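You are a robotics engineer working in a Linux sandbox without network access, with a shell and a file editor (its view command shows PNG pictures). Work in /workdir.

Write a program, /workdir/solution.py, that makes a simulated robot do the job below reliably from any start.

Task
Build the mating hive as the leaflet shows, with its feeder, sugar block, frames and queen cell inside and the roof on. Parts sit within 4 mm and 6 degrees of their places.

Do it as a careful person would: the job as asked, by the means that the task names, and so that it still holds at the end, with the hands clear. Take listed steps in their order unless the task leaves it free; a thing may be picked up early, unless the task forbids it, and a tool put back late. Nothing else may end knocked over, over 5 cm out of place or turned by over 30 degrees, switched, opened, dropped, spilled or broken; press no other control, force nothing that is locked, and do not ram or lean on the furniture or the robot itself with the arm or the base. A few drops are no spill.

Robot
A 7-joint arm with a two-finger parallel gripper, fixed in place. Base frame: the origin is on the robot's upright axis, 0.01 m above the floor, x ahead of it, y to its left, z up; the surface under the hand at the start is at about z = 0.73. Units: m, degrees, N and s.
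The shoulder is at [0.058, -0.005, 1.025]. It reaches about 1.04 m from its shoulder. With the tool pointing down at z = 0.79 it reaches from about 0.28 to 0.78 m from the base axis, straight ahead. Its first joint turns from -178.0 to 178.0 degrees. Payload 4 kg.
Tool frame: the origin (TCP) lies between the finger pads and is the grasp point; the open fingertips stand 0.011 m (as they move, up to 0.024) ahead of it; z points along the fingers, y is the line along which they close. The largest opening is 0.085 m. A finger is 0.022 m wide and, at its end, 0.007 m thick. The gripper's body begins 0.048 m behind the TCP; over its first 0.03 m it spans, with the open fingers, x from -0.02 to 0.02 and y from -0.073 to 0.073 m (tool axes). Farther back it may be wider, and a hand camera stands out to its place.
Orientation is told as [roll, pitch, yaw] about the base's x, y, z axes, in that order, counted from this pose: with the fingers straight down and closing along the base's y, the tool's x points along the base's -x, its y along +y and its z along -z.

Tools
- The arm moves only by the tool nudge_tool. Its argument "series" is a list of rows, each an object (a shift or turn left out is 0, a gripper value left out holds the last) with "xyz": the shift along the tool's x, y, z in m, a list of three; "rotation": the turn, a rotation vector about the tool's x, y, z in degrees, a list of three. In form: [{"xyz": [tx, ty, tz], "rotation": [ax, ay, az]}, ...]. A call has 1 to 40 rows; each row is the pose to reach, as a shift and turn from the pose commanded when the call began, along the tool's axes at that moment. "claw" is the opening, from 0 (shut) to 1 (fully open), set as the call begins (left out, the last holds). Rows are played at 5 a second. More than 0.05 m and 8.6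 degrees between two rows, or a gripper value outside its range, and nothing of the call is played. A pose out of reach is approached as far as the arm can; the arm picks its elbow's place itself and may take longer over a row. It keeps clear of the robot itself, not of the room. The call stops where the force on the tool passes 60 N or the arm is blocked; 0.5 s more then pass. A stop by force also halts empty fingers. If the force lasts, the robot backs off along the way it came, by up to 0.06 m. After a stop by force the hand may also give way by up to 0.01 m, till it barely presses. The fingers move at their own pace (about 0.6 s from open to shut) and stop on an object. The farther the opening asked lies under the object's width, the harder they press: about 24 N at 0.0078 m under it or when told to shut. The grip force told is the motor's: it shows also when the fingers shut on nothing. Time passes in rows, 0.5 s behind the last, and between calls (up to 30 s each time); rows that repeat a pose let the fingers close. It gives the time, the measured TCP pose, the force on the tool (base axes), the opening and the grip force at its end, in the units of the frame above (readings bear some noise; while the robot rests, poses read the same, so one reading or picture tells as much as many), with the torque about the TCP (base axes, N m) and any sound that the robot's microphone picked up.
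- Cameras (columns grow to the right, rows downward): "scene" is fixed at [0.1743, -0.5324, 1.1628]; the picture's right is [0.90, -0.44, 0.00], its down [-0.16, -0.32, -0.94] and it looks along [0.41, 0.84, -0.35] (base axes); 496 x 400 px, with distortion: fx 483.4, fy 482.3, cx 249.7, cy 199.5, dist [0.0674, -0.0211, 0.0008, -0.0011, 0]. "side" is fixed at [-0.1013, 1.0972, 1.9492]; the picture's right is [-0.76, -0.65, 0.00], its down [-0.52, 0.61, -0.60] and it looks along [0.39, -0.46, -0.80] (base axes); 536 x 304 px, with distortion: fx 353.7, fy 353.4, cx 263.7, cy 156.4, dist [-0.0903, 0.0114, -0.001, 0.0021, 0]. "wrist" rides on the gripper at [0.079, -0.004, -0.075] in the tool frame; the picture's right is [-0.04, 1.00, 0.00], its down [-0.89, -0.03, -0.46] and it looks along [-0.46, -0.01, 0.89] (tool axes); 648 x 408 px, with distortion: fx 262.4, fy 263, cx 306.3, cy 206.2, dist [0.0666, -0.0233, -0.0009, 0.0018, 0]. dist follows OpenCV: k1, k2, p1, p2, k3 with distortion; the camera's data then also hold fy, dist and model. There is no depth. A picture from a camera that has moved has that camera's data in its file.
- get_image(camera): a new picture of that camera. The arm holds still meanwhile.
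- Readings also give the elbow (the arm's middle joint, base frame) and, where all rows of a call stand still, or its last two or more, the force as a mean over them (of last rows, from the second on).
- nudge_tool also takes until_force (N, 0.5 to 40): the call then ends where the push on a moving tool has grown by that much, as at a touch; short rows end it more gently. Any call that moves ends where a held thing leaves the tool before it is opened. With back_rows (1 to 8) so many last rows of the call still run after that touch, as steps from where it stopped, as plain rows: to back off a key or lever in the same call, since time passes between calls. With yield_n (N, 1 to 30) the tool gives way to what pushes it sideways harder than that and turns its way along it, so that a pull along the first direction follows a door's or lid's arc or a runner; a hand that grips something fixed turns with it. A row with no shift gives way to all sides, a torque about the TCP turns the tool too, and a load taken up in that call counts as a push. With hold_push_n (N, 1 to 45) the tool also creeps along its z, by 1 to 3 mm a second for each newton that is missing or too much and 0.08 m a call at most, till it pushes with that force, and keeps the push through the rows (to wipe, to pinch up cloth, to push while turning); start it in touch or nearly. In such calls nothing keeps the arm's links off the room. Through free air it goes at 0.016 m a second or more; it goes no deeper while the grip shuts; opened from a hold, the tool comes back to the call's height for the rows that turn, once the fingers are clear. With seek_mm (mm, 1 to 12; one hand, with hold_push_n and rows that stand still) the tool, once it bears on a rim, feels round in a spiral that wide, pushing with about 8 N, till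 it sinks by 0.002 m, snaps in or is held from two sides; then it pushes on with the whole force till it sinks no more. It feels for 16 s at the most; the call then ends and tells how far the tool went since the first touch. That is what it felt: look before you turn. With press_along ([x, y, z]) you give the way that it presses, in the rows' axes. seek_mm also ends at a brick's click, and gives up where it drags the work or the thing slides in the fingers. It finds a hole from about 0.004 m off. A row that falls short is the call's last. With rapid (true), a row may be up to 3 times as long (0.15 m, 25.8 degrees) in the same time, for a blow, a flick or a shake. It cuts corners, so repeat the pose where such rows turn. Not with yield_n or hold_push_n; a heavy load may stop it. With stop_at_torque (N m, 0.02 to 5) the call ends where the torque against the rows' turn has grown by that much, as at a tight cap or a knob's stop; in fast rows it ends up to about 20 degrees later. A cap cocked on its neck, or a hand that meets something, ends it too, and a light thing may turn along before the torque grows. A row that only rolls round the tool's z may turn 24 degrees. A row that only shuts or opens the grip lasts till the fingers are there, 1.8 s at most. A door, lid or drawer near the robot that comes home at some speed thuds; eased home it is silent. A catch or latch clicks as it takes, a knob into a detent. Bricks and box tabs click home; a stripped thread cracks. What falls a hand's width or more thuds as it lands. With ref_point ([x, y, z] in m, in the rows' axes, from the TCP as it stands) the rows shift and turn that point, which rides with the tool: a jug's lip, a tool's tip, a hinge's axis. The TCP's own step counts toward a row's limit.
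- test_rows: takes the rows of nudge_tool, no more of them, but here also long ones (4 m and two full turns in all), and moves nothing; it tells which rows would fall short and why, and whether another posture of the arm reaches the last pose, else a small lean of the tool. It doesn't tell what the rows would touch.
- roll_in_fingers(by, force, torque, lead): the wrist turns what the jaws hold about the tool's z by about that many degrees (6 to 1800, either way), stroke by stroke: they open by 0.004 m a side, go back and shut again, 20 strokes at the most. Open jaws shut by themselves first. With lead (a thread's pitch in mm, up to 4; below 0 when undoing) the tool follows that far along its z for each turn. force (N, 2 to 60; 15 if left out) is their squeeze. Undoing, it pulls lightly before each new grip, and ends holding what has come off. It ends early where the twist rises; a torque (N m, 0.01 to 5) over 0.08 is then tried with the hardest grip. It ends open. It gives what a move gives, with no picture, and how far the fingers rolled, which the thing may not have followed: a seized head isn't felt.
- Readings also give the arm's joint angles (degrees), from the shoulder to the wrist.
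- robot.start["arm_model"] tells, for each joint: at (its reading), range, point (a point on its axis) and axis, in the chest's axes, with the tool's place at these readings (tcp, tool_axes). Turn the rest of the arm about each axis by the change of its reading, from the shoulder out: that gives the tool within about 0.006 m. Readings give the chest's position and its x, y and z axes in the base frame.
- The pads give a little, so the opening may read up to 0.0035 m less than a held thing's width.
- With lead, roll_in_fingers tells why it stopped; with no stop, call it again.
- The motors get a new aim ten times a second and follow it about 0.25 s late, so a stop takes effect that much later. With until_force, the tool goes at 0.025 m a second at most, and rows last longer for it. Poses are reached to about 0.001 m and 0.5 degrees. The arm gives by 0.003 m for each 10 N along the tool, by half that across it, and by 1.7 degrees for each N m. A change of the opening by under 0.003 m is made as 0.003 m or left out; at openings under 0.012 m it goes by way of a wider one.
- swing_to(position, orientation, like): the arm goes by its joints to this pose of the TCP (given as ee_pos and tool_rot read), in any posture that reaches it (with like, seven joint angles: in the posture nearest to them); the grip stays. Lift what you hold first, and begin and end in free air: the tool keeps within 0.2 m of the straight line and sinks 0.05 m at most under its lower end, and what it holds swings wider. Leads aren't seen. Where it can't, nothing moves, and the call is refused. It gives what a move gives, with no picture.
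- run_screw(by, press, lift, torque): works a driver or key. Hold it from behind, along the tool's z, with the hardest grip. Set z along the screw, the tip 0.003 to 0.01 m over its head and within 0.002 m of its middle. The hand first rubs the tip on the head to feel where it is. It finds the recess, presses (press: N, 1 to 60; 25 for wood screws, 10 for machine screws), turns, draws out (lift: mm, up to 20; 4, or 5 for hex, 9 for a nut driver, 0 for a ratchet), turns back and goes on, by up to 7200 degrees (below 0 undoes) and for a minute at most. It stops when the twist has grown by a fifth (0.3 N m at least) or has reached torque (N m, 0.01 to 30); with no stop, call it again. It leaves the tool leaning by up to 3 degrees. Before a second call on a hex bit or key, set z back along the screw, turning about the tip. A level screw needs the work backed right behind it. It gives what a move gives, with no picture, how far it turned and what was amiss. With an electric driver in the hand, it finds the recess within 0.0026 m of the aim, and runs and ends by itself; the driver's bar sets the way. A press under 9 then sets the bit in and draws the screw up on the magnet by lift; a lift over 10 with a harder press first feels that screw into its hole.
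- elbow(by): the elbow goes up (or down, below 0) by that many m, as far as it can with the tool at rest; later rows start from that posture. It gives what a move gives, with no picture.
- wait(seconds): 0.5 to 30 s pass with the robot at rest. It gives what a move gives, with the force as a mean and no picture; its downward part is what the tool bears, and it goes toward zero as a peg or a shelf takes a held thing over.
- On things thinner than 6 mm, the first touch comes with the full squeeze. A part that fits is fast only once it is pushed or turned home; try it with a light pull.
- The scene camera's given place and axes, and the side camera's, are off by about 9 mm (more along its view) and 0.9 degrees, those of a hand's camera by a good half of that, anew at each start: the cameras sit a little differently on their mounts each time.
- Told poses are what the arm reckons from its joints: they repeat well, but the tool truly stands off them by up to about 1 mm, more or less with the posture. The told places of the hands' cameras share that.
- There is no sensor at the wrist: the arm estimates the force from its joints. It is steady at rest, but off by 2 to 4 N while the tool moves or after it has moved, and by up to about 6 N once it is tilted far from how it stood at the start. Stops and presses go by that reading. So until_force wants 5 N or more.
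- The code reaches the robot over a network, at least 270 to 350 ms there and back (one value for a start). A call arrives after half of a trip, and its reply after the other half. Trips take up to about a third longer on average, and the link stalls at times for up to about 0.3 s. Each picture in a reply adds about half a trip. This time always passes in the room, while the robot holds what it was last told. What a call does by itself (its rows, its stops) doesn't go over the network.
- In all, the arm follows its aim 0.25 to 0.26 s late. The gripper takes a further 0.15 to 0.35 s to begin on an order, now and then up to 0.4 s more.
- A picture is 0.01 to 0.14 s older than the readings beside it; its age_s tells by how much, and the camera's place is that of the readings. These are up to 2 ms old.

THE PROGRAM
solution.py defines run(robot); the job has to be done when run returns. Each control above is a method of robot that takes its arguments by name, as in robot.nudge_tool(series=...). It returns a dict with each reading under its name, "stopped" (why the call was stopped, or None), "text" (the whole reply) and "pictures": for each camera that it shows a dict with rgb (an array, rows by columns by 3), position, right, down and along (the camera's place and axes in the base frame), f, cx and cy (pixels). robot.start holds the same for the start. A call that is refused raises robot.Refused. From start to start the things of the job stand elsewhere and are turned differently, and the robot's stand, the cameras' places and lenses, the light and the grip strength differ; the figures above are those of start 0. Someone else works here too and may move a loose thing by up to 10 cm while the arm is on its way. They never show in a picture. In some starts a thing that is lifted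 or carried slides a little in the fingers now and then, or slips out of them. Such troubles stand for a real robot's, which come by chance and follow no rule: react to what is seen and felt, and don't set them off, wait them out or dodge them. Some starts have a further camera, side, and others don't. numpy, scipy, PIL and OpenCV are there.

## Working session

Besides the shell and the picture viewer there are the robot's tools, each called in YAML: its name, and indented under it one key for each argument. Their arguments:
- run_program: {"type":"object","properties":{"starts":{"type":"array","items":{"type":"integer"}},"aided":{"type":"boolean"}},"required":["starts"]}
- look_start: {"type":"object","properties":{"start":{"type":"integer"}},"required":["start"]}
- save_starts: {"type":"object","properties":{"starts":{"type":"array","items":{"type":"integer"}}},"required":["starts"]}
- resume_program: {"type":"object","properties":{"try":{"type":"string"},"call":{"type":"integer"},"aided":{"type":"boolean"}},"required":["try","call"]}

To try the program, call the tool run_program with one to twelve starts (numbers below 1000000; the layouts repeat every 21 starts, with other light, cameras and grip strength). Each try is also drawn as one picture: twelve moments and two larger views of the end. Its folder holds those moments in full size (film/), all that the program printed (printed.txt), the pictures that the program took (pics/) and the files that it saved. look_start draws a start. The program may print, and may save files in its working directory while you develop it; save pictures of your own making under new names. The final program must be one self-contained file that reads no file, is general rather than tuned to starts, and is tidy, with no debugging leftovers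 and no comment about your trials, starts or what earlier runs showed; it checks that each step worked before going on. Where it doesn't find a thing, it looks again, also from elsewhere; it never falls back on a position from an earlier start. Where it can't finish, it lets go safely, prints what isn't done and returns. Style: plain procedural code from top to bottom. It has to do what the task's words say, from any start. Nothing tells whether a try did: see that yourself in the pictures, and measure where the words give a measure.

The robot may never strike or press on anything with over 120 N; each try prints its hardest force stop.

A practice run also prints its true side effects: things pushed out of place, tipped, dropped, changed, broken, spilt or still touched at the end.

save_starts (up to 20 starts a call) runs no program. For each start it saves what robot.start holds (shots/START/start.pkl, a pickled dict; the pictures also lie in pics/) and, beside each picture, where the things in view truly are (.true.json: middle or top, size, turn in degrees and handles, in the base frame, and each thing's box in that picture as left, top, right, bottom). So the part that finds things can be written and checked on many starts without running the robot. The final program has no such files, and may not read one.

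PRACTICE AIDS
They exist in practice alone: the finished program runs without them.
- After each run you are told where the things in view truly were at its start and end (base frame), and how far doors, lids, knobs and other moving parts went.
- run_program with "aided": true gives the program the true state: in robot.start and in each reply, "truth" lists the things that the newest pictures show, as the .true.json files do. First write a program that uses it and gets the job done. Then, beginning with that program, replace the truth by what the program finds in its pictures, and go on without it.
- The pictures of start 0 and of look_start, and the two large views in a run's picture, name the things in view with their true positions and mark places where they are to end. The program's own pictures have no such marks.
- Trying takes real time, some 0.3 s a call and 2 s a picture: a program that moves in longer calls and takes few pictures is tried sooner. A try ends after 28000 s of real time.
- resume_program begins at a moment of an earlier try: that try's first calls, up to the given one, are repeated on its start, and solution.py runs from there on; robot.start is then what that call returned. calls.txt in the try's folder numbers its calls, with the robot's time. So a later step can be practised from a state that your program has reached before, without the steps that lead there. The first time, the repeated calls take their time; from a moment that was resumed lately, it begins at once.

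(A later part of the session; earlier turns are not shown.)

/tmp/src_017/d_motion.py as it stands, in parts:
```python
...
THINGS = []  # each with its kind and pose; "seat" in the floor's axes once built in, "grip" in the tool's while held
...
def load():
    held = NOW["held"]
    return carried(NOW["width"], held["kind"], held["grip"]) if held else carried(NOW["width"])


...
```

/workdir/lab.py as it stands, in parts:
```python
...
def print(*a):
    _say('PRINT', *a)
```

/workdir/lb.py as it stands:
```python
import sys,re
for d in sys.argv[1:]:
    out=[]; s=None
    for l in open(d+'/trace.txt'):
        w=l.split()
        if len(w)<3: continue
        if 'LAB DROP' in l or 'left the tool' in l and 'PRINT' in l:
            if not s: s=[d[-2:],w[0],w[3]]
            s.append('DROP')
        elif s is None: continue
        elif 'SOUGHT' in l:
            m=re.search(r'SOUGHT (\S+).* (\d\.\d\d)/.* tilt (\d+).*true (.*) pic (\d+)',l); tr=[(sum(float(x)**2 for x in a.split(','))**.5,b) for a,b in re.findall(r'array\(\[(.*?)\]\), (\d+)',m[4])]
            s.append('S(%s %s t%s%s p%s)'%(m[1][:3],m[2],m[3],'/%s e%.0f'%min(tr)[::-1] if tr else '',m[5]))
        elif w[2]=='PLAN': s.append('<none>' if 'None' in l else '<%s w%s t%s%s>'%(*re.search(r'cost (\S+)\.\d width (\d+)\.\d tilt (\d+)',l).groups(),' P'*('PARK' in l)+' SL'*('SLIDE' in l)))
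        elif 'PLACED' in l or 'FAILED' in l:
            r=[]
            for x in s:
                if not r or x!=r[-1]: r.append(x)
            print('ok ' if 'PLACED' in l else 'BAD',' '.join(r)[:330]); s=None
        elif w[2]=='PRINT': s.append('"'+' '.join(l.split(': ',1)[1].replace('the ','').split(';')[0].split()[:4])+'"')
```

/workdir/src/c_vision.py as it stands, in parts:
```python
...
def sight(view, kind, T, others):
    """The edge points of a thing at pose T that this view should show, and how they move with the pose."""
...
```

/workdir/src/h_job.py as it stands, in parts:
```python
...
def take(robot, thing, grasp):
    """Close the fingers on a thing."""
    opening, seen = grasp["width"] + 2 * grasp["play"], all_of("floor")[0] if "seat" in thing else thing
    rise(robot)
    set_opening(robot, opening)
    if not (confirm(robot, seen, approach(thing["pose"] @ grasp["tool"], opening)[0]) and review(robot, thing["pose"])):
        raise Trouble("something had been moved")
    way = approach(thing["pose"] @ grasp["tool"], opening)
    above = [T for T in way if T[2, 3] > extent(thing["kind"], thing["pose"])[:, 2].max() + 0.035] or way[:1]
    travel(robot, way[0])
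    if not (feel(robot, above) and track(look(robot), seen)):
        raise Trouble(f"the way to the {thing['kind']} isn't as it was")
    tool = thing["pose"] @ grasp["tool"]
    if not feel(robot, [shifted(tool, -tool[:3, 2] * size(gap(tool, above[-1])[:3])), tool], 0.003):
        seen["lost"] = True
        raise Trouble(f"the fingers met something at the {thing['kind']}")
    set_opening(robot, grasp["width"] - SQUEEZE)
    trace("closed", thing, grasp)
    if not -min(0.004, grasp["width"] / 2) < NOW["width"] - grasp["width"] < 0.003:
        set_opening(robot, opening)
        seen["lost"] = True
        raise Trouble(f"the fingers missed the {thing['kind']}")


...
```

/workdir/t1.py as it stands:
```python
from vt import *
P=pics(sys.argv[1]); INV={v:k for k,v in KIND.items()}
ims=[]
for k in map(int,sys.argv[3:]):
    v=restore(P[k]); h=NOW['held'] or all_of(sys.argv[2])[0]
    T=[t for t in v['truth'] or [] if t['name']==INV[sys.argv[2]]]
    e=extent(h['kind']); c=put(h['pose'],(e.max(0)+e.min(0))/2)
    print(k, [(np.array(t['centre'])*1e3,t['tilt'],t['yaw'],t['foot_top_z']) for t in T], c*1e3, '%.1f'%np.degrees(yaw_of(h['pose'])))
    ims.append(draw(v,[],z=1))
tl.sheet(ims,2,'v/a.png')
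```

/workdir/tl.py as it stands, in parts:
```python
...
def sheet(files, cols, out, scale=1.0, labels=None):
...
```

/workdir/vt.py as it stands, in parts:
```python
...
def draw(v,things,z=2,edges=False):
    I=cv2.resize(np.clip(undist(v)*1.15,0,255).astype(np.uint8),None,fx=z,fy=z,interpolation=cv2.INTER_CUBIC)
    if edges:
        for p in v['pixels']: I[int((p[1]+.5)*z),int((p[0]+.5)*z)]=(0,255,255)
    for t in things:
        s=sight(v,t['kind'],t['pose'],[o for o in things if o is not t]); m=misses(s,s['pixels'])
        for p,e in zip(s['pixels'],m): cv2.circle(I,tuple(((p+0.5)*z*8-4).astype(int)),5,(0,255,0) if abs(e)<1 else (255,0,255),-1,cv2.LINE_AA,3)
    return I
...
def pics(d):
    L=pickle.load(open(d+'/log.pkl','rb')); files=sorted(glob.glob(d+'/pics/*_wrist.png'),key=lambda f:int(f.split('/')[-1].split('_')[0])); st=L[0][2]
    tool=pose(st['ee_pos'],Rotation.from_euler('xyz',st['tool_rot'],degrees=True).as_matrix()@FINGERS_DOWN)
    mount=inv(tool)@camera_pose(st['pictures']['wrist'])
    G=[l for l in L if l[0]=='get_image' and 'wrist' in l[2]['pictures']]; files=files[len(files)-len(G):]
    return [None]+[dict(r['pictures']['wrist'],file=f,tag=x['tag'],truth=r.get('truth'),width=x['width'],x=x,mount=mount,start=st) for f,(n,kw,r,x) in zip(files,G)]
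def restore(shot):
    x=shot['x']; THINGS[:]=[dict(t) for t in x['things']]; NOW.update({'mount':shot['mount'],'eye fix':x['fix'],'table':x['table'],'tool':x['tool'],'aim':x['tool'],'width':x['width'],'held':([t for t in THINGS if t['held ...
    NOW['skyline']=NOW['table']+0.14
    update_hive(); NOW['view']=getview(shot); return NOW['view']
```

run_program:
  starts: [87,88,90,93,94,96,97,99]
  aided: true

```text
start 87: the program ran to its end; ended at 932 s after 347 calls; force stops 0; side effects: none; picture: runs/018_start87/film.png
truly, at the start (base frame, m): hive floor middle [0.639, 0.014, 0.794], turned -60.0 degrees; notched hive wall middle [0.63, 0.367, 0.791], turned 103.0 degrees; notched hive wall middle [0.674, 0.377, 0.791], turned 103.0 degrees; entrance wall middle [0.5, 0.439, 0.791], turned 103.0 degrees; end wall middle [0.518, 0.361, 0.791], turned 103.0 degrees; comb frame middle [0.509, 0.4, 0.785], turned 103.0 degrees; comb frame middle [0.527, 0.322, 0.785], turned 103.0 degrees; comb frame middle [0.545, 0.244, 0.785], turned 103.0 degrees; queen excluder middle [0.536, 0.283, 0.785], turned -79.0 degrees; hive feeder middle [0.443, -0.123, 0.762], turned -177.0 degrees; sugar block middle [0.448, 0.094, 0.769], turned 127.0 degrees; inner cover middle [0.518, -0.338, 0.744], turned 93.0 degrees; queen cell middle [0.436, -0.039, 0.754], turned -87.0 degrees; feed hole bung middle [0.516, -0.082, 0.771], turned -136.0 degrees; hive roof middle [0.706, -0.298, 0.765], turned -79.0 degrees; hive parts stand middle [0.571, 0.353, 0.748], turned -77.0 degrees
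truly, at the end (base frame, m): hive floor middle [0.639, 0.013, 0.794], turned -60.0 degrees; notched hive wall middle [0.699, 0.028, 0.799], turned -60.0 degrees; notched hive wall middle [0.595, -0.031, 0.799], turned -60.0 degrees; entrance wall middle [0.595, 0.089, 0.799], turned 120.0 degrees; end wall middle [0.7, -0.092, 0.799], turned 120.0 degrees; comb frame middle [0.606, 0.172, 0.751], turned 119.0 degrees; comb frame middle [0.61, 0.063, 0.805], turned 120.0 degrees; comb frame middle [0.713, 0.29, 0.758], turned 162.0 degrees; queen excluder middle [0.618, 0.2, 0.759], turned -60.0 degrees; hive feeder middle [0.443, -0.123, 0.762], turned -177.0 degrees; sugar block middle [0.448, 0.094, 0.769], turned 127.0 degrees; inner cover middle [0.647, -0.002, 0.86], turned -60.0 degrees; queen cell middle [0.436, -0.039, 0.754], turned -87.0 degrees; feed hole bung middle [0.516, -0.082, 0.771], turned -136.0 degrees; hive roof middle [0.706, -0.298, 0.765], turned -80.0 degrees; plug block middle [0.508, -0.066, 0.75], turned -65.0 degrees
real 1304 cpu 290 pictures 107 sim 932

start 88: the program ran to its end; ended at 1296 s after 465 calls; force stops 0; side effects: none; picture: runs/018_start88/film.png
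truly, at the start (base frame, m): hive floor middle [0.623, 0.014, 0.807], turned -82.0 degrees; notched hive wall middle [0.536, 0.375, 0.804], turned 151.0 degrees; notched hive wall middle [0.539, 0.429, 0.804], turned 144.0 degrees; entrance wall middle [0.458, 0.32, 0.804], turned 147.0 degrees; end wall middle [0.392, 0.364, 0.804], turned 147.0 degrees; comb frame middle [0.425, 0.342, 0.798], turned 147.0 degrees; comb frame middle [0.492, 0.298, 0.798], turned 147.0 degrees; comb frame middle [0.559, 0.254, 0.798], turned 147.0 degrees; queen excluder middle [0.525, 0.276, 0.798], turned 147.0 degrees; hive feeder middle [0.512, -0.075, 0.775], turned 4.0 degrees; sugar block middle [0.727, 0.078, 0.782], turned -161.0 degrees; inner cover middle [0.518, -0.255, 0.757], turned 109.0 degrees; queen cell middle [0.449, -0.011, 0.767], turned -16.0 degrees; feed hole bung middle [0.438, 0.068, 0.784], turned 13.0 degrees; hive roof middle [0.763, -0.28, 0.779], turned 119.0 degrees; plug block middle [0.42, 0.068, 0.763], turned -2.0 degrees
truly, at the end (base frame, m): hive floor middle [0.623, 0.013, 0.807], turned -82.0 degrees; notched hive wall middle [0.566, -0.011, 0.812], turned -82.0 degrees; notched hive wall middle [0.684, 0.006, 0.812], turned -82.0 degrees; entrance wall middle [0.61, 0.101, 0.812], turned 98.0 degrees; end wall middle [0.64, -0.106, 0.812], turned 98.0 degrees; comb frame middle [0.451, 0.19, 0.759], turned -144.0 degrees; comb frame middle [0.492, 0.298, 0.798], turned 146.0 degrees; comb frame middle [0.615, 0.072, 0.818], turned 98.0 degrees; queen excluder middle [0.522, 0.279, 0.798], turned 147.0 degrees; hive feeder middle [0.512, -0.075, 0.775], turned 4.0 degrees; sugar block middle [0.727, 0.078, 0.782], turned -161.0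 degrees; inner cover middle [0.518, -0.255, 0.757], turned 109.0 degrees; queen cell middle [0.449, -0.011, 0.767], turned -16.0 degrees; feed hole bung middle [0.423, 0.013, 0.756], turned -119.0 degrees; hive roof middle [0.763, -0.28, 0.779], turned 119.0 degrees; hive parts stand middle [0.503, 0.351, 0.761], turned -33.0 degrees
real 1523 cpu 374 pictures 141 sim 1296

start 90: the program ran to its end; ended at 1133 s after 489 calls; force stops 0; side effects: none; picture: runs/018_start90/film.png
truly, at the start (base frame, m): hive floor middle [0.409, 0.405, 0.804], turned -25.0 degrees; notched hive wall middle [0.198, 0.643, 0.801], turned 145.0 degrees; notched hive wall middle [0.223, 0.68, 0.801], turned 145.0 degrees; entrance wall middle [0.053, 0.609, 0.801], turned -35.0 degrees; end wall middle [0.119, 0.564, 0.801], turned -35.0 degrees; comb frame middle [0.086, 0.586, 0.795], turned 145.0 degrees; comb frame middle [0.152, 0.541, 0.795], turned 145.0 degrees; comb frame middle [0.218, 0.495, 0.795], turned 145.0 degrees; queen excluder middle [0.185, 0.518, 0.795], turned 145.0 degrees; hive feeder middle [0.46, 0.522, 0.772], turned 66.0 degrees; sugar block middle [0.234, 0.307, 0.779], turned 127.0 degrees; inner cover middle [0.597, 0.108, 0.754], turned -32.0 degrees; queen cell middle [0.636, 0.488, 0.764], turned -89.0 degrees; feed hole bung middle [0.382, 0.204, 0.781], turned -139.0 degrees; hive roof middle [0.822, 0.279, 0.775], turned 70.0 degrees; plug block middle [0.37, 0.217, 0.76], turned -47.0 degrees
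truly, at the end (base frame, m): hive floor middle [0.411, 0.407, 0.804], turned -26.0 degrees; notched hive wall middle [0.296, 0.702, 0.765], turned -24.0 degrees; notched hive wall middle [0.451, 0.455, 0.818], turned -26.0 degrees; entrance wall middle [0.234, 0.54, 0.8], turned -34.0 degrees; end wall middle [0.417, 0.413, 0.763], turned -132.0 degrees; comb frame middle [0.088, 0.59, 0.795], turned 146.0 degrees; comb frame middle [0.154, 0.545, 0.795], turned 146.0 degrees; comb frame middle [0.232, 0.493, 0.794], turned 146.0 degrees; queen excluder middle [0.187, 0.522, 0.795], turned 146.0 degrees; hive feeder middle [0.46, 0.522, 0.772], turned 66.0 degrees; sugar block middle [0.234, 0.307, 0.779], turned 127.0 degrees; inner cover middle [0.597, 0.108, 0.754], turned -32.0 degrees; queen cell middle [0.636, 0.488, 0.764], turned -89.0 degrees; feed hole bung middle [0.382, 0.204, 0.781], turned -139.0 degrees; hive roof middle [0.822, 0.279, 0.775], turned 70.0 degrees; hive parts stand middle [0.166, 0.598, 0.758], turned -34.0 degrees
real 1434 cpu 262 pictures 148 sim 1132

start 93: the program ran to its end; ended at 1032 s after 420 calls; force stops 0; side effects: nuc cell on the floor; picture: runs/018_start93/film.png
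truly, at the start (base frame, m): hive floor middle [0.678, 0.019, 0.808], turned -78.0 degrees; notched hive wall middle [0.644, 0.315, 0.805], turned 100.0 degrees; notched hive wall middle [0.688, 0.323, 0.805], turned 100.0 degrees; entrance wall middle [0.532, 0.316, 0.805], turned 100.0 degrees; end wall middle [0.518, 0.395, 0.805], turned -79.0 degrees; comb frame middle [0.525, 0.356, 0.798], turned -81.0 degrees; comb frame middle [0.539, 0.277, 0.798], turned 100.0 degrees; comb frame middle [0.552, 0.198, 0.798], turned 100.0 degrees; queen excluder middle [0.546, 0.237, 0.798], turned 100.0 degrees; hive feeder middle [0.824, -0.113, 0.776], turned -25.0 degrees; sugar block middle [0.482, 0.09, 0.783], turned -22.0 degrees; inner cover middle [0.583, -0.353, 0.758], turned -49.0 degrees; queen cell middle [0.546, -0.125, 0.768], turned -175.0 degrees; feed hole bung middle [0.505, -0.079, 0.785], turned -168.0 degrees; hive roof middle [0.827, -0.272, 0.779], turned -179.0 degrees
truly, at the end (base frame, m): hive floor middle [0.678, 0.018, 0.808], turned -78.0 degrees; notched hive wall middle [0.74, 0.015, 0.813], turned -78.0 degrees; notched hive wall middle [0.623, -0.01, 0.813], turned -78.0 degrees; entrance wall middle [0.659, 0.105, 0.813], turned 102.0 degrees; end wall middle [0.703, -0.1, 0.813], turned -78.0 degrees; comb frame middle [0.681, 0.007, 0.818], turned -78.0 degrees; comb frame middle [0.667, 0.076, 0.818], turned 102.0 degrees; comb frame middle [0.675, 0.041, 0.818], turned 102.0 degrees; queen excluder middle [0.689, -0.025, 0.818], turned 102.0 degrees; hive feeder middle [0.824, -0.113, 0.776], turned -25.0 degrees; sugar block middle [0.482, 0.09, 0.783], turned -22.0 degrees; inner cover middle [0.681, 0.002, 0.874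], turned -78.0 degrees; queen cell middle [0.153, -0.427, 0.015], turned 165.0 degrees; feed hole bung middle [0.505, -0.079, 0.785], turned -168.0 degrees; hive roof middle [0.827, -0.272, 0.779], turned -179.0 degrees; plug block middle [0.507, -0.061, 0.764], turned -97.0 degrees
real 1270 cpu 218 pictures 131 sim 1032

start 94: the program ran to its end; ended at 675 s after 199 calls; force stops 0; side effects: none; picture: runs/018_start94/film.png
truly, at the start (base frame, m): hive floor middle [0.686, -0.102, 0.797], turned -101.0 degrees; notched hive wall middle [0.714, 0.239, 0.794], turned 78.0 degrees; notched hive wall middle [0.78, 0.216, 0.794], turned 80.0 degrees; entrance wall middle [0.645, 0.343, 0.794], turned -100.0 degrees; end wall middle [0.631, 0.264, 0.794], turned -100.0 degrees; comb frame middle [0.638, 0.304, 0.788], turned 80.0 degrees; comb frame middle [0.624, 0.225, 0.788], turned 80.0 degrees; comb frame middle [0.609, 0.146, 0.788], turned 80.0 degrees; queen excluder middle [0.616, 0.186, 0.788], turned 79.0 degrees; hive feeder middle [0.49, 0.09, 0.765], turned -14.0 degrees; sugar block middle [0.557, -0.006, 0.772], turned -1.0 degrees; inner cover middle [0.559, -0.391, 0.747], turned 76.0 degrees; queen cell middle [0.82, -0.099, 0.757], turned -29.0 degrees; feed hole bung middle [0.529, -0.196, 0.774], turned -80.0 degrees; hive roof middle [0.816, -0.464, 0.769], turned -134.0 degrees; plug block middle [0.537, -0.18, 0.753], turned -117.0 degrees
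truly, at the end (base frame, m): hive floor middle [0.682, -0.102, 0.797], turned -92.0 degrees; notched hive wall middle [0.638, 0.097, 0.795], turned 18.0 degrees; notched hive wall middle [0.742, -0.121, 0.802], turned -92.0 degrees; entrance wall middle [0.671, 0.08, 0.754], turned -72.0 degrees; end wall middle [0.61, -0.122, 0.757], turned 2.0 degrees; comb frame middle [0.638, 0.304, 0.788], turned 80.0 degrees; comb frame middle [0.624, 0.225, 0.788], turned 80.0 degrees; comb frame middle [0.613, 0.16, 0.788], turned 80.0 degrees; queen excluder middle [0.617, 0.19, 0.788], turned 80.0 degrees; hive feeder middle [0.49, 0.09, 0.765], turned -14.0 degrees; sugar block middle [0.556, -0.007, 0.772], turned 1.0 degrees; inner cover middle [0.559, -0.391, 0.747], turned 76.0 degrees; queen cell middle [0.82, -0.099, 0.757], turned -29.0 degrees; feed hole bung middle [0.525, -0.198, 0.774], turned -78.0 degrees; hive roof middle [0.816, -0.464, 0.769], turned -134.0 degrees; plug block middle [0.532, -0.182, 0.753], turned -114.0 degrees
real 2073 cpu 1103 pictures 64 sim 675

start 96: the program ran to its end; ended at 1160 s after 415 calls; force stops 0; side effects: none; picture: runs/018_start96/film.png
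truly, at the start (base frame, m): hive floor middle [0.658, 0.107, 0.798], turned 118.0 degrees; notched hive wall middle [0.601, 0.477, 0.794], turned 102.0 degrees; notched hive wall middle [0.645, 0.486, 0.794], turned 102.0 degrees; entrance wall middle [0.473, 0.553, 0.794], turned -78.0 degrees; end wall middle [0.489, 0.474, 0.794], turned -78.0 degrees; comb frame middle [0.481, 0.513, 0.788], turned 102.0 degrees; comb frame middle [0.497, 0.435, 0.788], turned 102.0 degrees; comb frame middle [0.514, 0.357, 0.788], turned 102.0 degrees; queen excluder middle [0.506, 0.396, 0.788], turned 102.0 degrees; hive feeder middle [0.394, 0.189, 0.765], turned 159.0 degrees; sugar block middle [0.482, 0.042, 0.772], turned 11.0 degrees; inner cover middle [0.52, -0.194, 0.747], turned -78.0 degrees; queen cell middle [0.441, -0.047, 0.757], turned -96.0 degrees; feed hole bung middle [0.35, 0.3, 0.774], turned -175.0 degrees; hive roof middle [0.784, -0.223, 0.769], turned -26.0 degrees; plug block middle [0.341, 0.316, 0.753], turned -59.0 degrees
truly, at the end (base frame, m): hive floor middle [0.658, 0.107, 0.798], turned 118.0 degrees; notched hive wall middle [0.598, 0.092, 0.803], turned 118.0 degrees; notched hive wall middle [0.704, 0.15, 0.803], turned 118.0 degrees; entrance wall middle [0.7, 0.029, 0.803], turned -62.0 degrees; end wall middle [0.587, 0.27, 0.751], turned -62.0 degrees; comb frame middle [0.481, 0.513, 0.788], turned 102.0 degrees; comb frame middle [0.497, 0.435, 0.788], turned 102.0 degrees; comb frame middle [0.486, 0.351, 0.788], turned 102.0 degrees; queen excluder middle [0.504, 0.4, 0.788], turned 102.0 degrees; hive feeder middle [0.394, 0.189, 0.765], turned 159.0 degrees; sugar block middle [0.482, 0.042, 0.772], turned 11.0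 degrees; inner cover middle [0.52, -0.194, 0.747], turned -78.0 degrees; queen cell middle [0.441, -0.047, 0.757], turned -96.0 degrees; feed hole bung middle [0.35, 0.3, 0.774], turned -175.0 degrees; hive roof middle [0.784, -0.223, 0.769], turned -26.0 degrees; leaflet middle [0.907, 0.204, 0.869], turned -77.0 degrees
real 1515 cpu 374 pictures 131 sim 1160

start 97: the program ran to its end; ended at 1090 s after 434 calls; force stops 0; side effects: none; picture: runs/018_start97/film.png
truly, at the start (base frame, m): hive floor middle [0.629, 0.121, 0.794], turned -83.0 degrees; notched hive wall middle [0.61, 0.477, 0.791], turned 105.0 degrees; notched hive wall middle [0.654, 0.488, 0.791], turned 105.0 degrees; entrance wall middle [0.499, 0.469, 0.791], turned 105.0 degrees; end wall middle [0.479, 0.546, 0.791], turned 105.0 degrees; comb frame middle [0.489, 0.507, 0.785], turned 105.0 degrees; comb frame middle [0.509, 0.43, 0.785], turned 105.0 degrees; comb frame middle [0.529, 0.352, 0.785], turned 105.0 degrees; queen excluder middle [0.519, 0.391, 0.785], turned 105.0 degrees; hive feeder middle [0.787, 0.089, 0.762], turned 12.0 degrees; sugar block middle [0.446, 0.153, 0.769], turned -176.0 degrees; inner cover middle [0.647, -0.34, 0.744], turned 122.0 degrees; queen cell middle [0.515, -0.139, 0.754], turned -26.0 degrees; feed hole bung middle [0.508, -0.07, 0.771], turned -65.0 degrees; hive roof middle [0.928, -0.199, 0.766], turned -35.0 degrees; plug block middle [0.509, -0.052, 0.75], turned -93.0 degrees
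truly, at the end (base frame, m): hive floor middle [0.629, 0.121, 0.794], turned -84.0 degrees; notched hive wall middle [0.691, 0.112, 0.799], turned -84.0 degrees; notched hive wall middle [0.571, 0.099, 0.799], turned -84.0 degrees; entrance wall middle [0.619, 0.21, 0.799], turned 96.0 degrees; end wall middle [0.642, 0.001, 0.799], turned 96.0 degrees; comb frame middle [0.613, 0.32, 0.757], turned -78.0 degrees; comb frame middle [0.623, 0.181, 0.805], turned 97.0 degrees; comb frame middle [0.628, 0.145, 0.805], turned 96.0 degrees; queen excluder middle [0.636, 0.078, 0.805], turned -84.0 degrees; hive feeder middle [0.787, 0.089, 0.762], turned 12.0 degrees; sugar block middle [0.446, 0.153, 0.769], turned -176.0 degrees; inner cover middle [0.631, 0.106, 0.86], turned -84.0 degrees; queen cell middle [0.515, -0.139, 0.754], turned -26.0 degrees; feed hole bung middle [0.508, -0.07, 0.771], turned -65.0 degrees; hive roof middle [0.928, -0.199, 0.766], turned -35.0 degrees; plug block middle [0.509, -0.052, 0.75], turned -93.0 degrees
real 1312 cpu 228 pictures 129 sim 1090

start 99: the program ran to its end; ended at 1148 s after 466 calls; force stops 0; side effects: none; picture: runs/018_start99/film.png
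truly, at the start (base frame, m): hive floor middle [0.75, -0.137, 0.793], turned 83.0 degrees; notched hive wall middle [0.805, 0.191, 0.789], turned 89.0 degrees; notched hive wall middle [0.85, 0.18, 0.789], turned 89.0 degrees; entrance wall middle [0.696, 0.282, 0.789], turned 89.0 degrees; end wall middle [0.706, 0.202, 0.789], turned 89.0 degrees; comb frame middle [0.696, 0.242, 0.783], turned 89.0 degrees; comb frame middle [0.695, 0.162, 0.783], turned 89.0 degrees; comb frame middle [0.694, 0.082, 0.783], turned 89.0 degrees; queen excluder middle [0.694, 0.122, 0.783], turned -93.0 degrees; hive feeder middle [0.548, -0.123, 0.76], turned 147.0 degrees; sugar block middle [0.54, 0.212, 0.767], turned -21.0 degrees; inner cover middle [0.487, -0.44, 0.742], turned -111.0 degrees; queen cell middle [0.544, 0.013, 0.752], turned -66.0 degrees; feed hole bung middle [0.477, -0.212, 0.769], turned -72.0 degrees; hive roof middle [0.735, -0.403, 0.764], turned -17.0 degrees; hive parts stand middle [0.745, 0.182, 0.746], turned -91.0 degrees
truly, at the end (base frame, m): hive floor middle [0.75, -0.136, 0.793], turned 83.0 degrees; notched hive wall middle [0.812, -0.128, 0.797], turned 83.0 degrees; notched hive wall middle [0.692, -0.113, 0.797], turned 83.0 degrees; entrance wall middle [0.74, -0.224, 0.798], turned 83.0 degrees; end wall middle [0.765, -0.017, 0.798], turned 83.0 degrees; comb frame middle [0.888, 0.104, 0.756], turned -32.0 degrees; comb frame middle [0.742, -0.195, 0.803], turned 83.0 degrees; comb frame middle [0.747, -0.159, 0.803], turned 83.0 degrees; queen excluder middle [0.694, 0.121, 0.783], turned -92.0 degrees; hive feeder middle [0.548, -0.123, 0.76], turned 147.0 degrees; sugar block middle [0.54, 0.212, 0.767], turned -21.0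 degrees; inner cover middle [0.487, -0.44, 0.742], turned -111.0 degrees; queen cell middle [0.544, 0.013, 0.752], turned -66.0 degrees; feed hole bung middle [0.477, -0.212, 0.769], turned -72.0 degrees; hive roof middle [0.735, -0.403, 0.764], turned -17.0 degrees; leaflet middle [1.006, -0.121, 0.864], turned -98.0 degrees
real 1356 cpu 230 pictures 144 sim 1148
```

```bash
cd /workdir && python lb.py runs/018* | sed 's/"something had been moved"/MOV/g' | cut -c1-260; grep -l Traceback runs/018*/trace.txt
```

```text
ok  87 165 frame: DROP S(fra 0.83 t79/77 e6 p52) <1 w18 t0>
BAD 87 212 frame: DROP S(fra 0.71 t112/112 e6 p67) <none> S(fra 0.84 t79/77 e6 p70) S(fra 0.73 t112/112 e6 p73) <none>
BAD 87 261 excluder: DROP S(exc 0.83 t75/75 e7 p85) <none> S(exc 0.86 t75/75 e7 p88) <none>
ok  87 289 cover: DROP S(cov 0.89 t14/14 e8 p94) <0 w16 t0>
ok  88 174 frame: DROP S(fra 0.84 t89/88 e6 p55) <1 w18 t0>
BAD 90 38 end DROP S(end 0.88 t90/90 e1 p16) <none> S(end 0.88 t90/90 e1 p19) <none>
BAD 90 65 entrance DROP S(ent 0.47 t85/29 e23 p25) <none> S(ent 0.55 t5/29 e24 p28) <none>
ok  90 93 side DROP S(sid 0.89 t46/46 e0 p34) <1 w9 t10> MOV <2 w9 t15> MOV <2 w9 t15> S(fra 0.57 t4/20 e14 p40) MOV <2 w9 t15> <0 w9 t0>
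BAD 90 473 side DROP S(sid 0.86 t74/74 e1 p145) <none> S(sid 0.85 t74/74 e1 p148) <none>
ok  93 163 frame: DROP S(fra 0.88 t1/0 e1 p52) <1 w18 t0>
ok  93 210 frame: DROP S(fra 0.87 t0/0 e1 p67) <1 w18 t0>
ok  93 286 excluder: DROP S(exc 0.80 t59/58 e7 p91) <33 w12 t20 P> <1 w12 t0>
ok  93 360 cover: DROP S(cov 0.89 t11/11 e8 p113) <0 w16 t0> "queen cell isn't to" <0 w16 t0>
BAD 94 39 end DROP S(end 0.90 t100/81 e2 p16) <none> S(end 0.85 t81/81 e2 p19) <none>
BAD 94 67 entrance DROP S(ent 0.83 t87/87 e2 p25) <none> S(ent 0.78 t87/87 e2 p28) <none>
ok  94 139 side DROP S(sid 0.76 t90/69 e554 p52) <10 w9 t40>
BAD 96 38 end DROP S(end 0.87 t98/82 e3 p16) <none> S(end 0.87 t82/82 e3 p19) <none>
ok  96 67 entrance DROP S(ent 0.88 t177/2 e1 p25) <0 w9 t5>
ok  96 122 side DROP S(sid 0.88 t94/94 e2 p40) <7 w50 t20>
ok  96 351 side DROP S(sid 0.87 t19/19 e0 p115) <34 w9 t30 P> <2 w9 t15>
ok  97 168 frame: DROP S(fra 0.85 t0/0 e1 p52) <1 w18 t0>
ok  97 219 frame: DROP S(fra 0.78 t0/0 e2 p68) <1 w18 t0>
BAD 97 270 frame: DROP S(fra 0.98 t153/0 e255 p83) <none> S(fra 0.92 t147/0 e257 p86) <none>
ok  97 299 excluder: DROP S(exc 0.86 t86/86 e4 p92) <55 w9 t90 P> DROP S(exc 0.90 t90/90 e6 p98) <55 w9 t90 P> <0 w12 t0>
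ok  97 392 cover: DROP S(cov 0.92 t0/0 e2 p120) <0 w50 t0>
ok  99 163 frame: DROP S(fra 0.89 t0/0 e1 p52) <2 w18 t10> DROP S(fra 0.78 t85/86 e6 p58) <2 w18 t10>
ok  99 237 frame: DROP S(fra 0.78 t40/40 e5 p73) <57 w9 t90 P> "frame doesn't go in" <56 w9 t90 P> MOV <none> S(fra 0.80 t85/86 e6 p118) S(fra 0.82 t40/40 e6 p121) <57 w9 t90 P> <2 w18 t10> MOV <2 w18 t10> DROP S(fra 0.89 t16/20 e5 p135) <2 w18 t10>
```

```bash
cd /workdir && cat > vw.py <<'E'
from vt import *
out=[]
for a in sys.argv[1:]:
    d,k,kind=a.split(':'); P=pics(glob.glob('runs/*_start'+d)[-1] if '_' not in d else 'runs/'+d); k=int(k)
    restore(P[k+1]); TH=[dict(t) for t in THINGS if t['kind'].startswith(kind) and 'seat' not in t]
    best=max((k-2,k-1,k),key=lambda j:sum(sight(restore(P[j]),t['kind'],t['pose'],[o for o in THINGS if o['kind']!=t['kind']])['weight'].sum() for t in TH if t['pose'][2,2]<0.999))
    out.append(draw(restore(P[best]),TH,1))
tl.sheet(out,2,'v/a.png')
E
python vw.py 87:88:frame 90:28:entr 94:52:side 97:83:frame 90:145:side 96:19:end; awk '$1>170' runs/018_start88/trace.txt | grep -E "PLAN|PRINT|SOUGHT|PLACED" | cut -c1-110 | head -40
```

```text
 174  426.9 PRINT frame: LAB DROP; trying again
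 182  443.5 SOUGHT frame 0.84/271/0.98 [-115.6  -30.1   14.0  -81.2   79.3 -110.3] tilt 89 L true [(array([-1.
 182  443.5 PLAN ('frame', -74.8, 0, 28.1) cost 1.4 width 18.2 tilt 0  q [ 54.3  50.8  27.9  44.3   1.2 100.4 
 209  513.7 PLACED frame [-0.7  2.0 -0.6] tilt 0 z 0.028
 209  513.7 PLAN ('frame', -38.8, 0, 28.1) cost 1.2 width 18.2 tilt 0  q [ 24.0  50.0  22.4  48.2  -4.9  93.3 
 216  530.0 PRINT frame: the fingers met something at the frame; trying again
 226  551.0 SOUGHT frame 0.93/234/1.00 [  -0.1    0.0    0.0   -0.2    0.0 -179.7] tilt 0  true [(array([ -40.
 226  551.0 PLAN ('frame', -38.8, 0, 28.1) cost 1.1 width 18.2 tilt 0  q [ 56.4  49.6  11.4  44.4  12.9 100.9 
 233  582.5 PRINT frame: the fingers met something at the frame; trying again
 242  602.1 SOUGHT frame 0.91/234/1.00 [  -0.6   -0.4   -0.0   -0.1    0.0 -179.9] tilt 0  true [(array([ -39.
 242  602.1 PLAN ('frame', -38.8, 0, 28.1) cost 1.2 width 18.2 tilt 0  q [ 61.6  50.7  27.3  44.6   1.7 100.3 
 249  633.1 PRINT frame: the fingers met something at the frame; trying again
 258  652.5 SOUGHT frame 0.93/230/1.00 [-0.1  0.2 -0.2 -0.0  0.0  0.0] tilt 0  true [(array([ -40.2, -108.1,  
 258  652.5 PLAN ('frame', -38.8, 0, 28.1) cost 1.2 width 18.2 tilt 0  q [ 62.9  50.8  31.0  45.3  -0.7  99.8 
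 265  682.9 PRINT frame: the fingers met something at the frame; trying again
 275  704.0 SOUGHT frame 0.93/234/1.00 [-0.0  0.0 -0.0 -0.0  0.0  0.3] tilt 0  true [(array([ -40.2, -108.0,  
 275  704.0 PLAN ('frame', -38.8, 0, 28.1) cost 1.2 width 18.2 tilt 0  q [ 56.0  49.7  10.5  44.2  13.4 101.1 
 282  734.9 PRINT frame: the fingers met something at the frame; trying again
 292  756.5 SOUGHT frame 0.93/234/1.00 [-0.2  0.0  0.0 -0.0 -0.0  0.2] tilt 0  true [(array([ -40.1, -108.1,  
 292  756.5 PLAN ('frame', -38.8, 0, 28.1) cost 1.2 width 18.2 tilt 0  q [ 56.4  49.9  11.7  43.8  12.5 101.4 
 299  787.0 PRINT frame: the fingers met something at the frame; trying again
 308  806.8 SOUGHT frame 0.91/230/1.00 [-0.9  0.1 -0.2 -0.0  0.0 -0.0] tilt 0  true [(array([ -39.9, -108.1,  
 308  806.8 PLAN ('frame', -38.8, 0, 28.1) cost 1.1 width 18.2 tilt 0  q [ 61.7  50.8  27.9  44.3   1.5 100.6 
 315  837.6 PRINT frame: the fingers met something at the frame; trying again
 325  857.9 SOUGHT frame 0.92/234/1.00 [-0.4 -0.3 -0.2 -0.0 -0.0  0.3] tilt 0  true [(array([ -40.1, -108.1,  
 325  857.9 PLAN ('frame', -38.8, 0, 28.1) cost 1.1 width 18.2 tilt 0  q [ 62.2  50.9  29.2  44.6   0.5 100.4 
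 332  888.8 PRINT frame: the fingers met something at the frame; trying again
 342  910.0 SOUGHT frame 0.92/234/1.00 [-0.2 -0.4 -0.0 -0.0 -0.0  0.4] tilt 0  true [(array([ -40.1, -107.9,  
 342  910.0 PLAN ('frame', -38.8, 0, 28.1) cost 1.2 width 18.2 tilt 0  q [ 54.4  49.8   6.1  43.7  16.2 101.7 
 349  941.5 PRINT frame: the fingers met something at the frame; trying again
 357  959.9 SOUGHT frame 0.93/222/1.00 [  -0.3    0.0   -0.1   -0.3    0.0 -179.9] tilt 0  true [(array([ -40.
 357  959.9 PLAN ('frame', -38.8, 0, 28.1) cost 1.2 width 18.2 tilt 0  q [ 62.0  50.5  28.0  45.0   1.4 100.0 
 364  990.5 PRINT frame: the fingers met something at the frame; trying again
 373 1009.6 SOUGHT frame 0.92/229/1.00 [-0.2  0.1 -0.4 -0.1 -0.1  0.4] tilt 0  true [(array([ -40.2, -108.2,  
 373 1009.6 PLAN ('frame', -38.8, 0, 28.1) cost 1.1 width 18.2 tilt 0  q [ 62.5  51.0  29.8  44.6   0.2 100.4 
 380 1040.2 PRINT frame: the fingers met something at the frame; trying again
 390 1060.7 SOUGHT frame 0.93/222/1.00 [-0.6 -0.1  0.2 -0.0 -0.0  0.0] tilt 0  true [(array([ -40.2, -108.0,  
 390 1060.7 PLAN ('frame', -38.8, 0, 28.1) cost 1.2 width 18.2 tilt 0  q [ 62.3  51.1  30.0  44.4  -0.2 100.5 
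 397 1090.6 PRINT frame: the fingers met something at the frame; trying again
 407 1111.7 SOUGHT frame 0.92/229/1.00 [  -0.6   -0.3   -0.4   -0.2    0.0 -179.7] tilt 0  true [(array([ -40.
```

View /workdir/v/a.png

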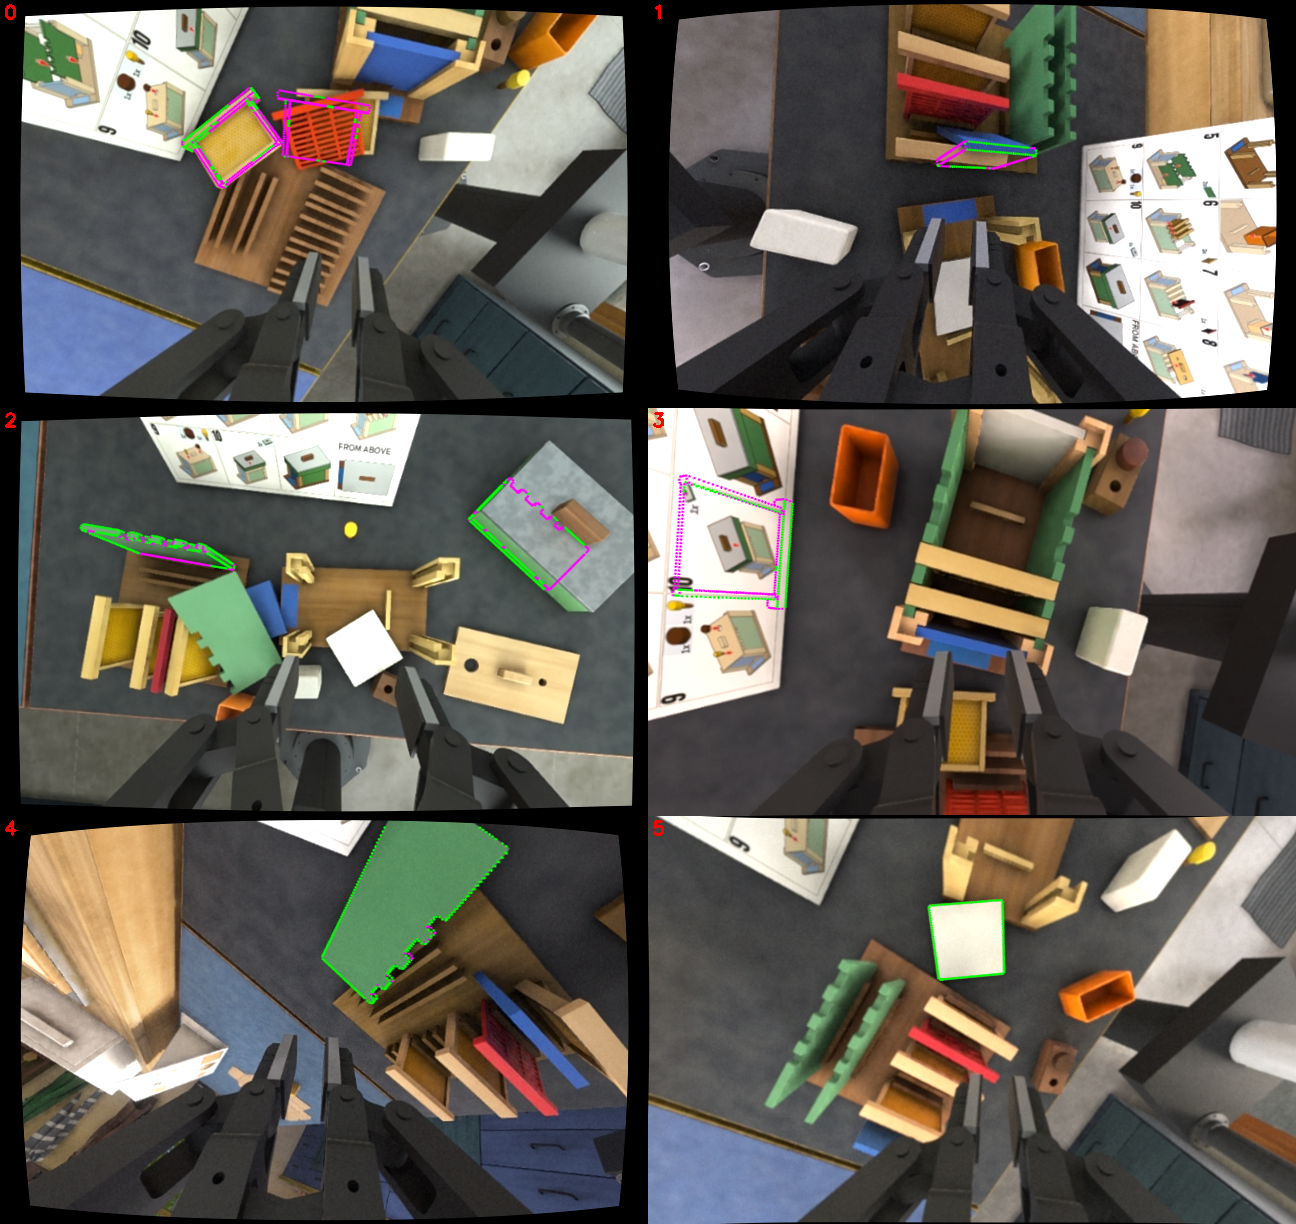

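```bash
cd /workdir && awk '$1>=209 && $1<=233' runs/018_start88/trace.txt | cut -c1-220; python - <<'E'
import pickle,numpy as np
L=pickle.load(open('runs/018_start88/log.pkl','rb'))
for k in list(range(210,219))+list(range(228,235)):
    n,kw,r,x=L[k]; s=kw.get('series')
    if s: print(k,{a:b for a,b in kw.items() if a!='series'},(len(s),np.round(s[-1]['xyz'],3)),r['ee_pos'],r['tool_rot'],r['wrist_force'],r['gripper_width'],(r['stopped'] or '')[:110])
E
python t1.py runs/018_start88 frame 64 65 | cut -c1-400
```

```text
 209  513.7   examine floor 0.80/883/0.90 [ 0.0 -0.0  0.4 -0.1 -0.0  0.1] pic 64
 209  513.7   examine frame 0.95/165/0.99 [-0.6  0.3  0.4  0.0 -0.0 -0.1] 0.93/170/0.99 [ 1.4  0.7  0.5  0.4 -1.4 -0.2] pic 64
 209  513.7 PLACED frame [-0.7  2.0 -0.6] tilt 0 z 0.028
 209  513.7 PLAN ('frame', -38.8, 0, 28.1) cost 1.2 width 18.2 tilt 0  q [ 24.0  50.0  22.4  48.2  -4.9  93.3 -52.5]
 212  520.5   confirm frame 0.78/130/1.00 [ 0.2  0.6 -0.3  0.0  0.0 -0.5] pic 65
 215  525.4   track frame 0.83/83/1.00 [-0.0 -0.0  0.4  0.0 -0.0 -0.2] pic 66
 216  530.0 PRINT frame: the fingers met something at the frame; trying again
 226  551.0  guesses frame 0.90 0.90 0.90 0.90 0.90
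 226  551.0 SOUGHT frame 0.93/234/1.00 [  -0.1    0.0    0.0   -0.2    0.0 -179.7] tilt 0  true [(array([ -40.1, -108.0,  -40.0]), 88), (array([ 0.9, -0.0, -1.0]), 0), (array([ 123.9, -226.0,   19.0]), 0)] pic 69
 226  551.0 PLAN ('frame', -38.8, 0, 28.1) cost 1.1 width 18.2 tilt 0  q [ 56.4  49.6  11.4  44.4  12.9 100.9 -90.3]
 229  572.8   confirm frame 0.71/134/0.98 [-0.3 -0.2 -0.3 -0.0 -0.0 -0.1] pic 70
 232  578.1   track frame 0.84/83/0.98 [ 0.2 -0.1  0.2 -0.0  0.0 -0.1] pic 71
 233  582.5 PRINT frame: the fingers met something at the frame; trying again
210 {'claw': 0.37882352941176467} (1, array([0., 0., 0.])) [0.6281, 0.1025, 0.9617] [14.6, 4.0, 135.9] [2.2, 0.3, 1.4] 0.032 
211 {} (16, array([-0.279, -0.007,  0.016])) [0.4312, 0.2981, 0.925] [0.3, -0.1, -123.2] [3.2, -0.6, 1.5] 0.032 
213 {} (2, array([ 0.033,  0.05 , -0.   ])) [0.4927, 0.2978, 0.9256] [-0.3, 0.0, -123.7] [2.0, -1.6, 0.1] 0.032 
214 {'until_force': 8} (9, array([-0.   , -0.   ,  0.033])) [0.4916, 0.2979, 0.8919] [-0.2, 0.0, -123.7] [1.5, 0.2, 0.8] 0.032 
216 {'until_force': 8} (14, array([-0.  , -0.  ,  0.04])) [0.4913, 0.2981, 0.8579] [0.0, 0.1, -124.2] [1.2, 0.2, 0.4] 0.032 stopped in row 14: the force on the tool changed by as much as was asked; the commanded pose now lies on the r
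217 {} (8, array([-0.   , -0.   , -0.067])) [0.4909, 0.298, 0.926] [-0.1, 0.2, -124.2] [2.8, 0.1, 0.8] 0.032 
218 {} (12, array([-0.11 ,  0.031, -0.055])) [0.4552, 0.19, 0.9804] [23.5, 28.1, -61.3] [0.8, 0.1, 0.9] 0.032 
228 {} (16, array([-0.015,  0.068,  0.092])) [0.4309, 0.2982, 0.9252] [-0.2, 0.0, -123.6] [3.1, -0.1, 1.3] 0.032 
230 {} (2, array([ 0.033,  0.05 , -0.   ])) [0.4922, 0.2974, 0.9254] [-0.3, -0.1, -123.7] [0.6, 1.3, 0.7] 0.032 
231 {'until_force': 8} (9, array([ 0.   , -0.   ,  0.032])) [0.4913, 0.2979, 0.8927] [-0.2, 0.0, -123.7] [1.5, 0.7, 0.6] 0.032 
233 {'until_force': 8} (14, array([ 0.  , -0.  ,  0.04])) [0.4914, 0.2982, 0.8581] [0.2, 0.0, -123.7] [1.3, -0.4, 1.4] 0.032 stopped in row 14: the force on the tool changed by as much as was asked; the commanded pose now lies on the r
234 {} (8, array([ 0.   , -0.   , -0.067])) [0.4909, 0.2981, 0.9261] [0.1, 0.1, -123.7] [1.3, 0.0, 0.6] 0.032 
64 [(array([451., 190., 759.]), 88, -144.0, [0.743, 0.775]), (array([492., 298., 798.]), 0, 146.0, [0.754, 0.842]), (array([615.,  72., 818.]), 0, 98.0, [0.774, 0.862])] [449.4  190.08 761.38] 156.0
65 [(array([451., 190., 759.]), 88, -144.0, [0.743, 0.775]), (array([492., 298., 798.]), 0, 146.0, [0.754, 0.842]), (array([615.,  72., 818.]), 0, 98.0, [0.774, 0.862])] [449.4  190.08 761.38] 156.0
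```

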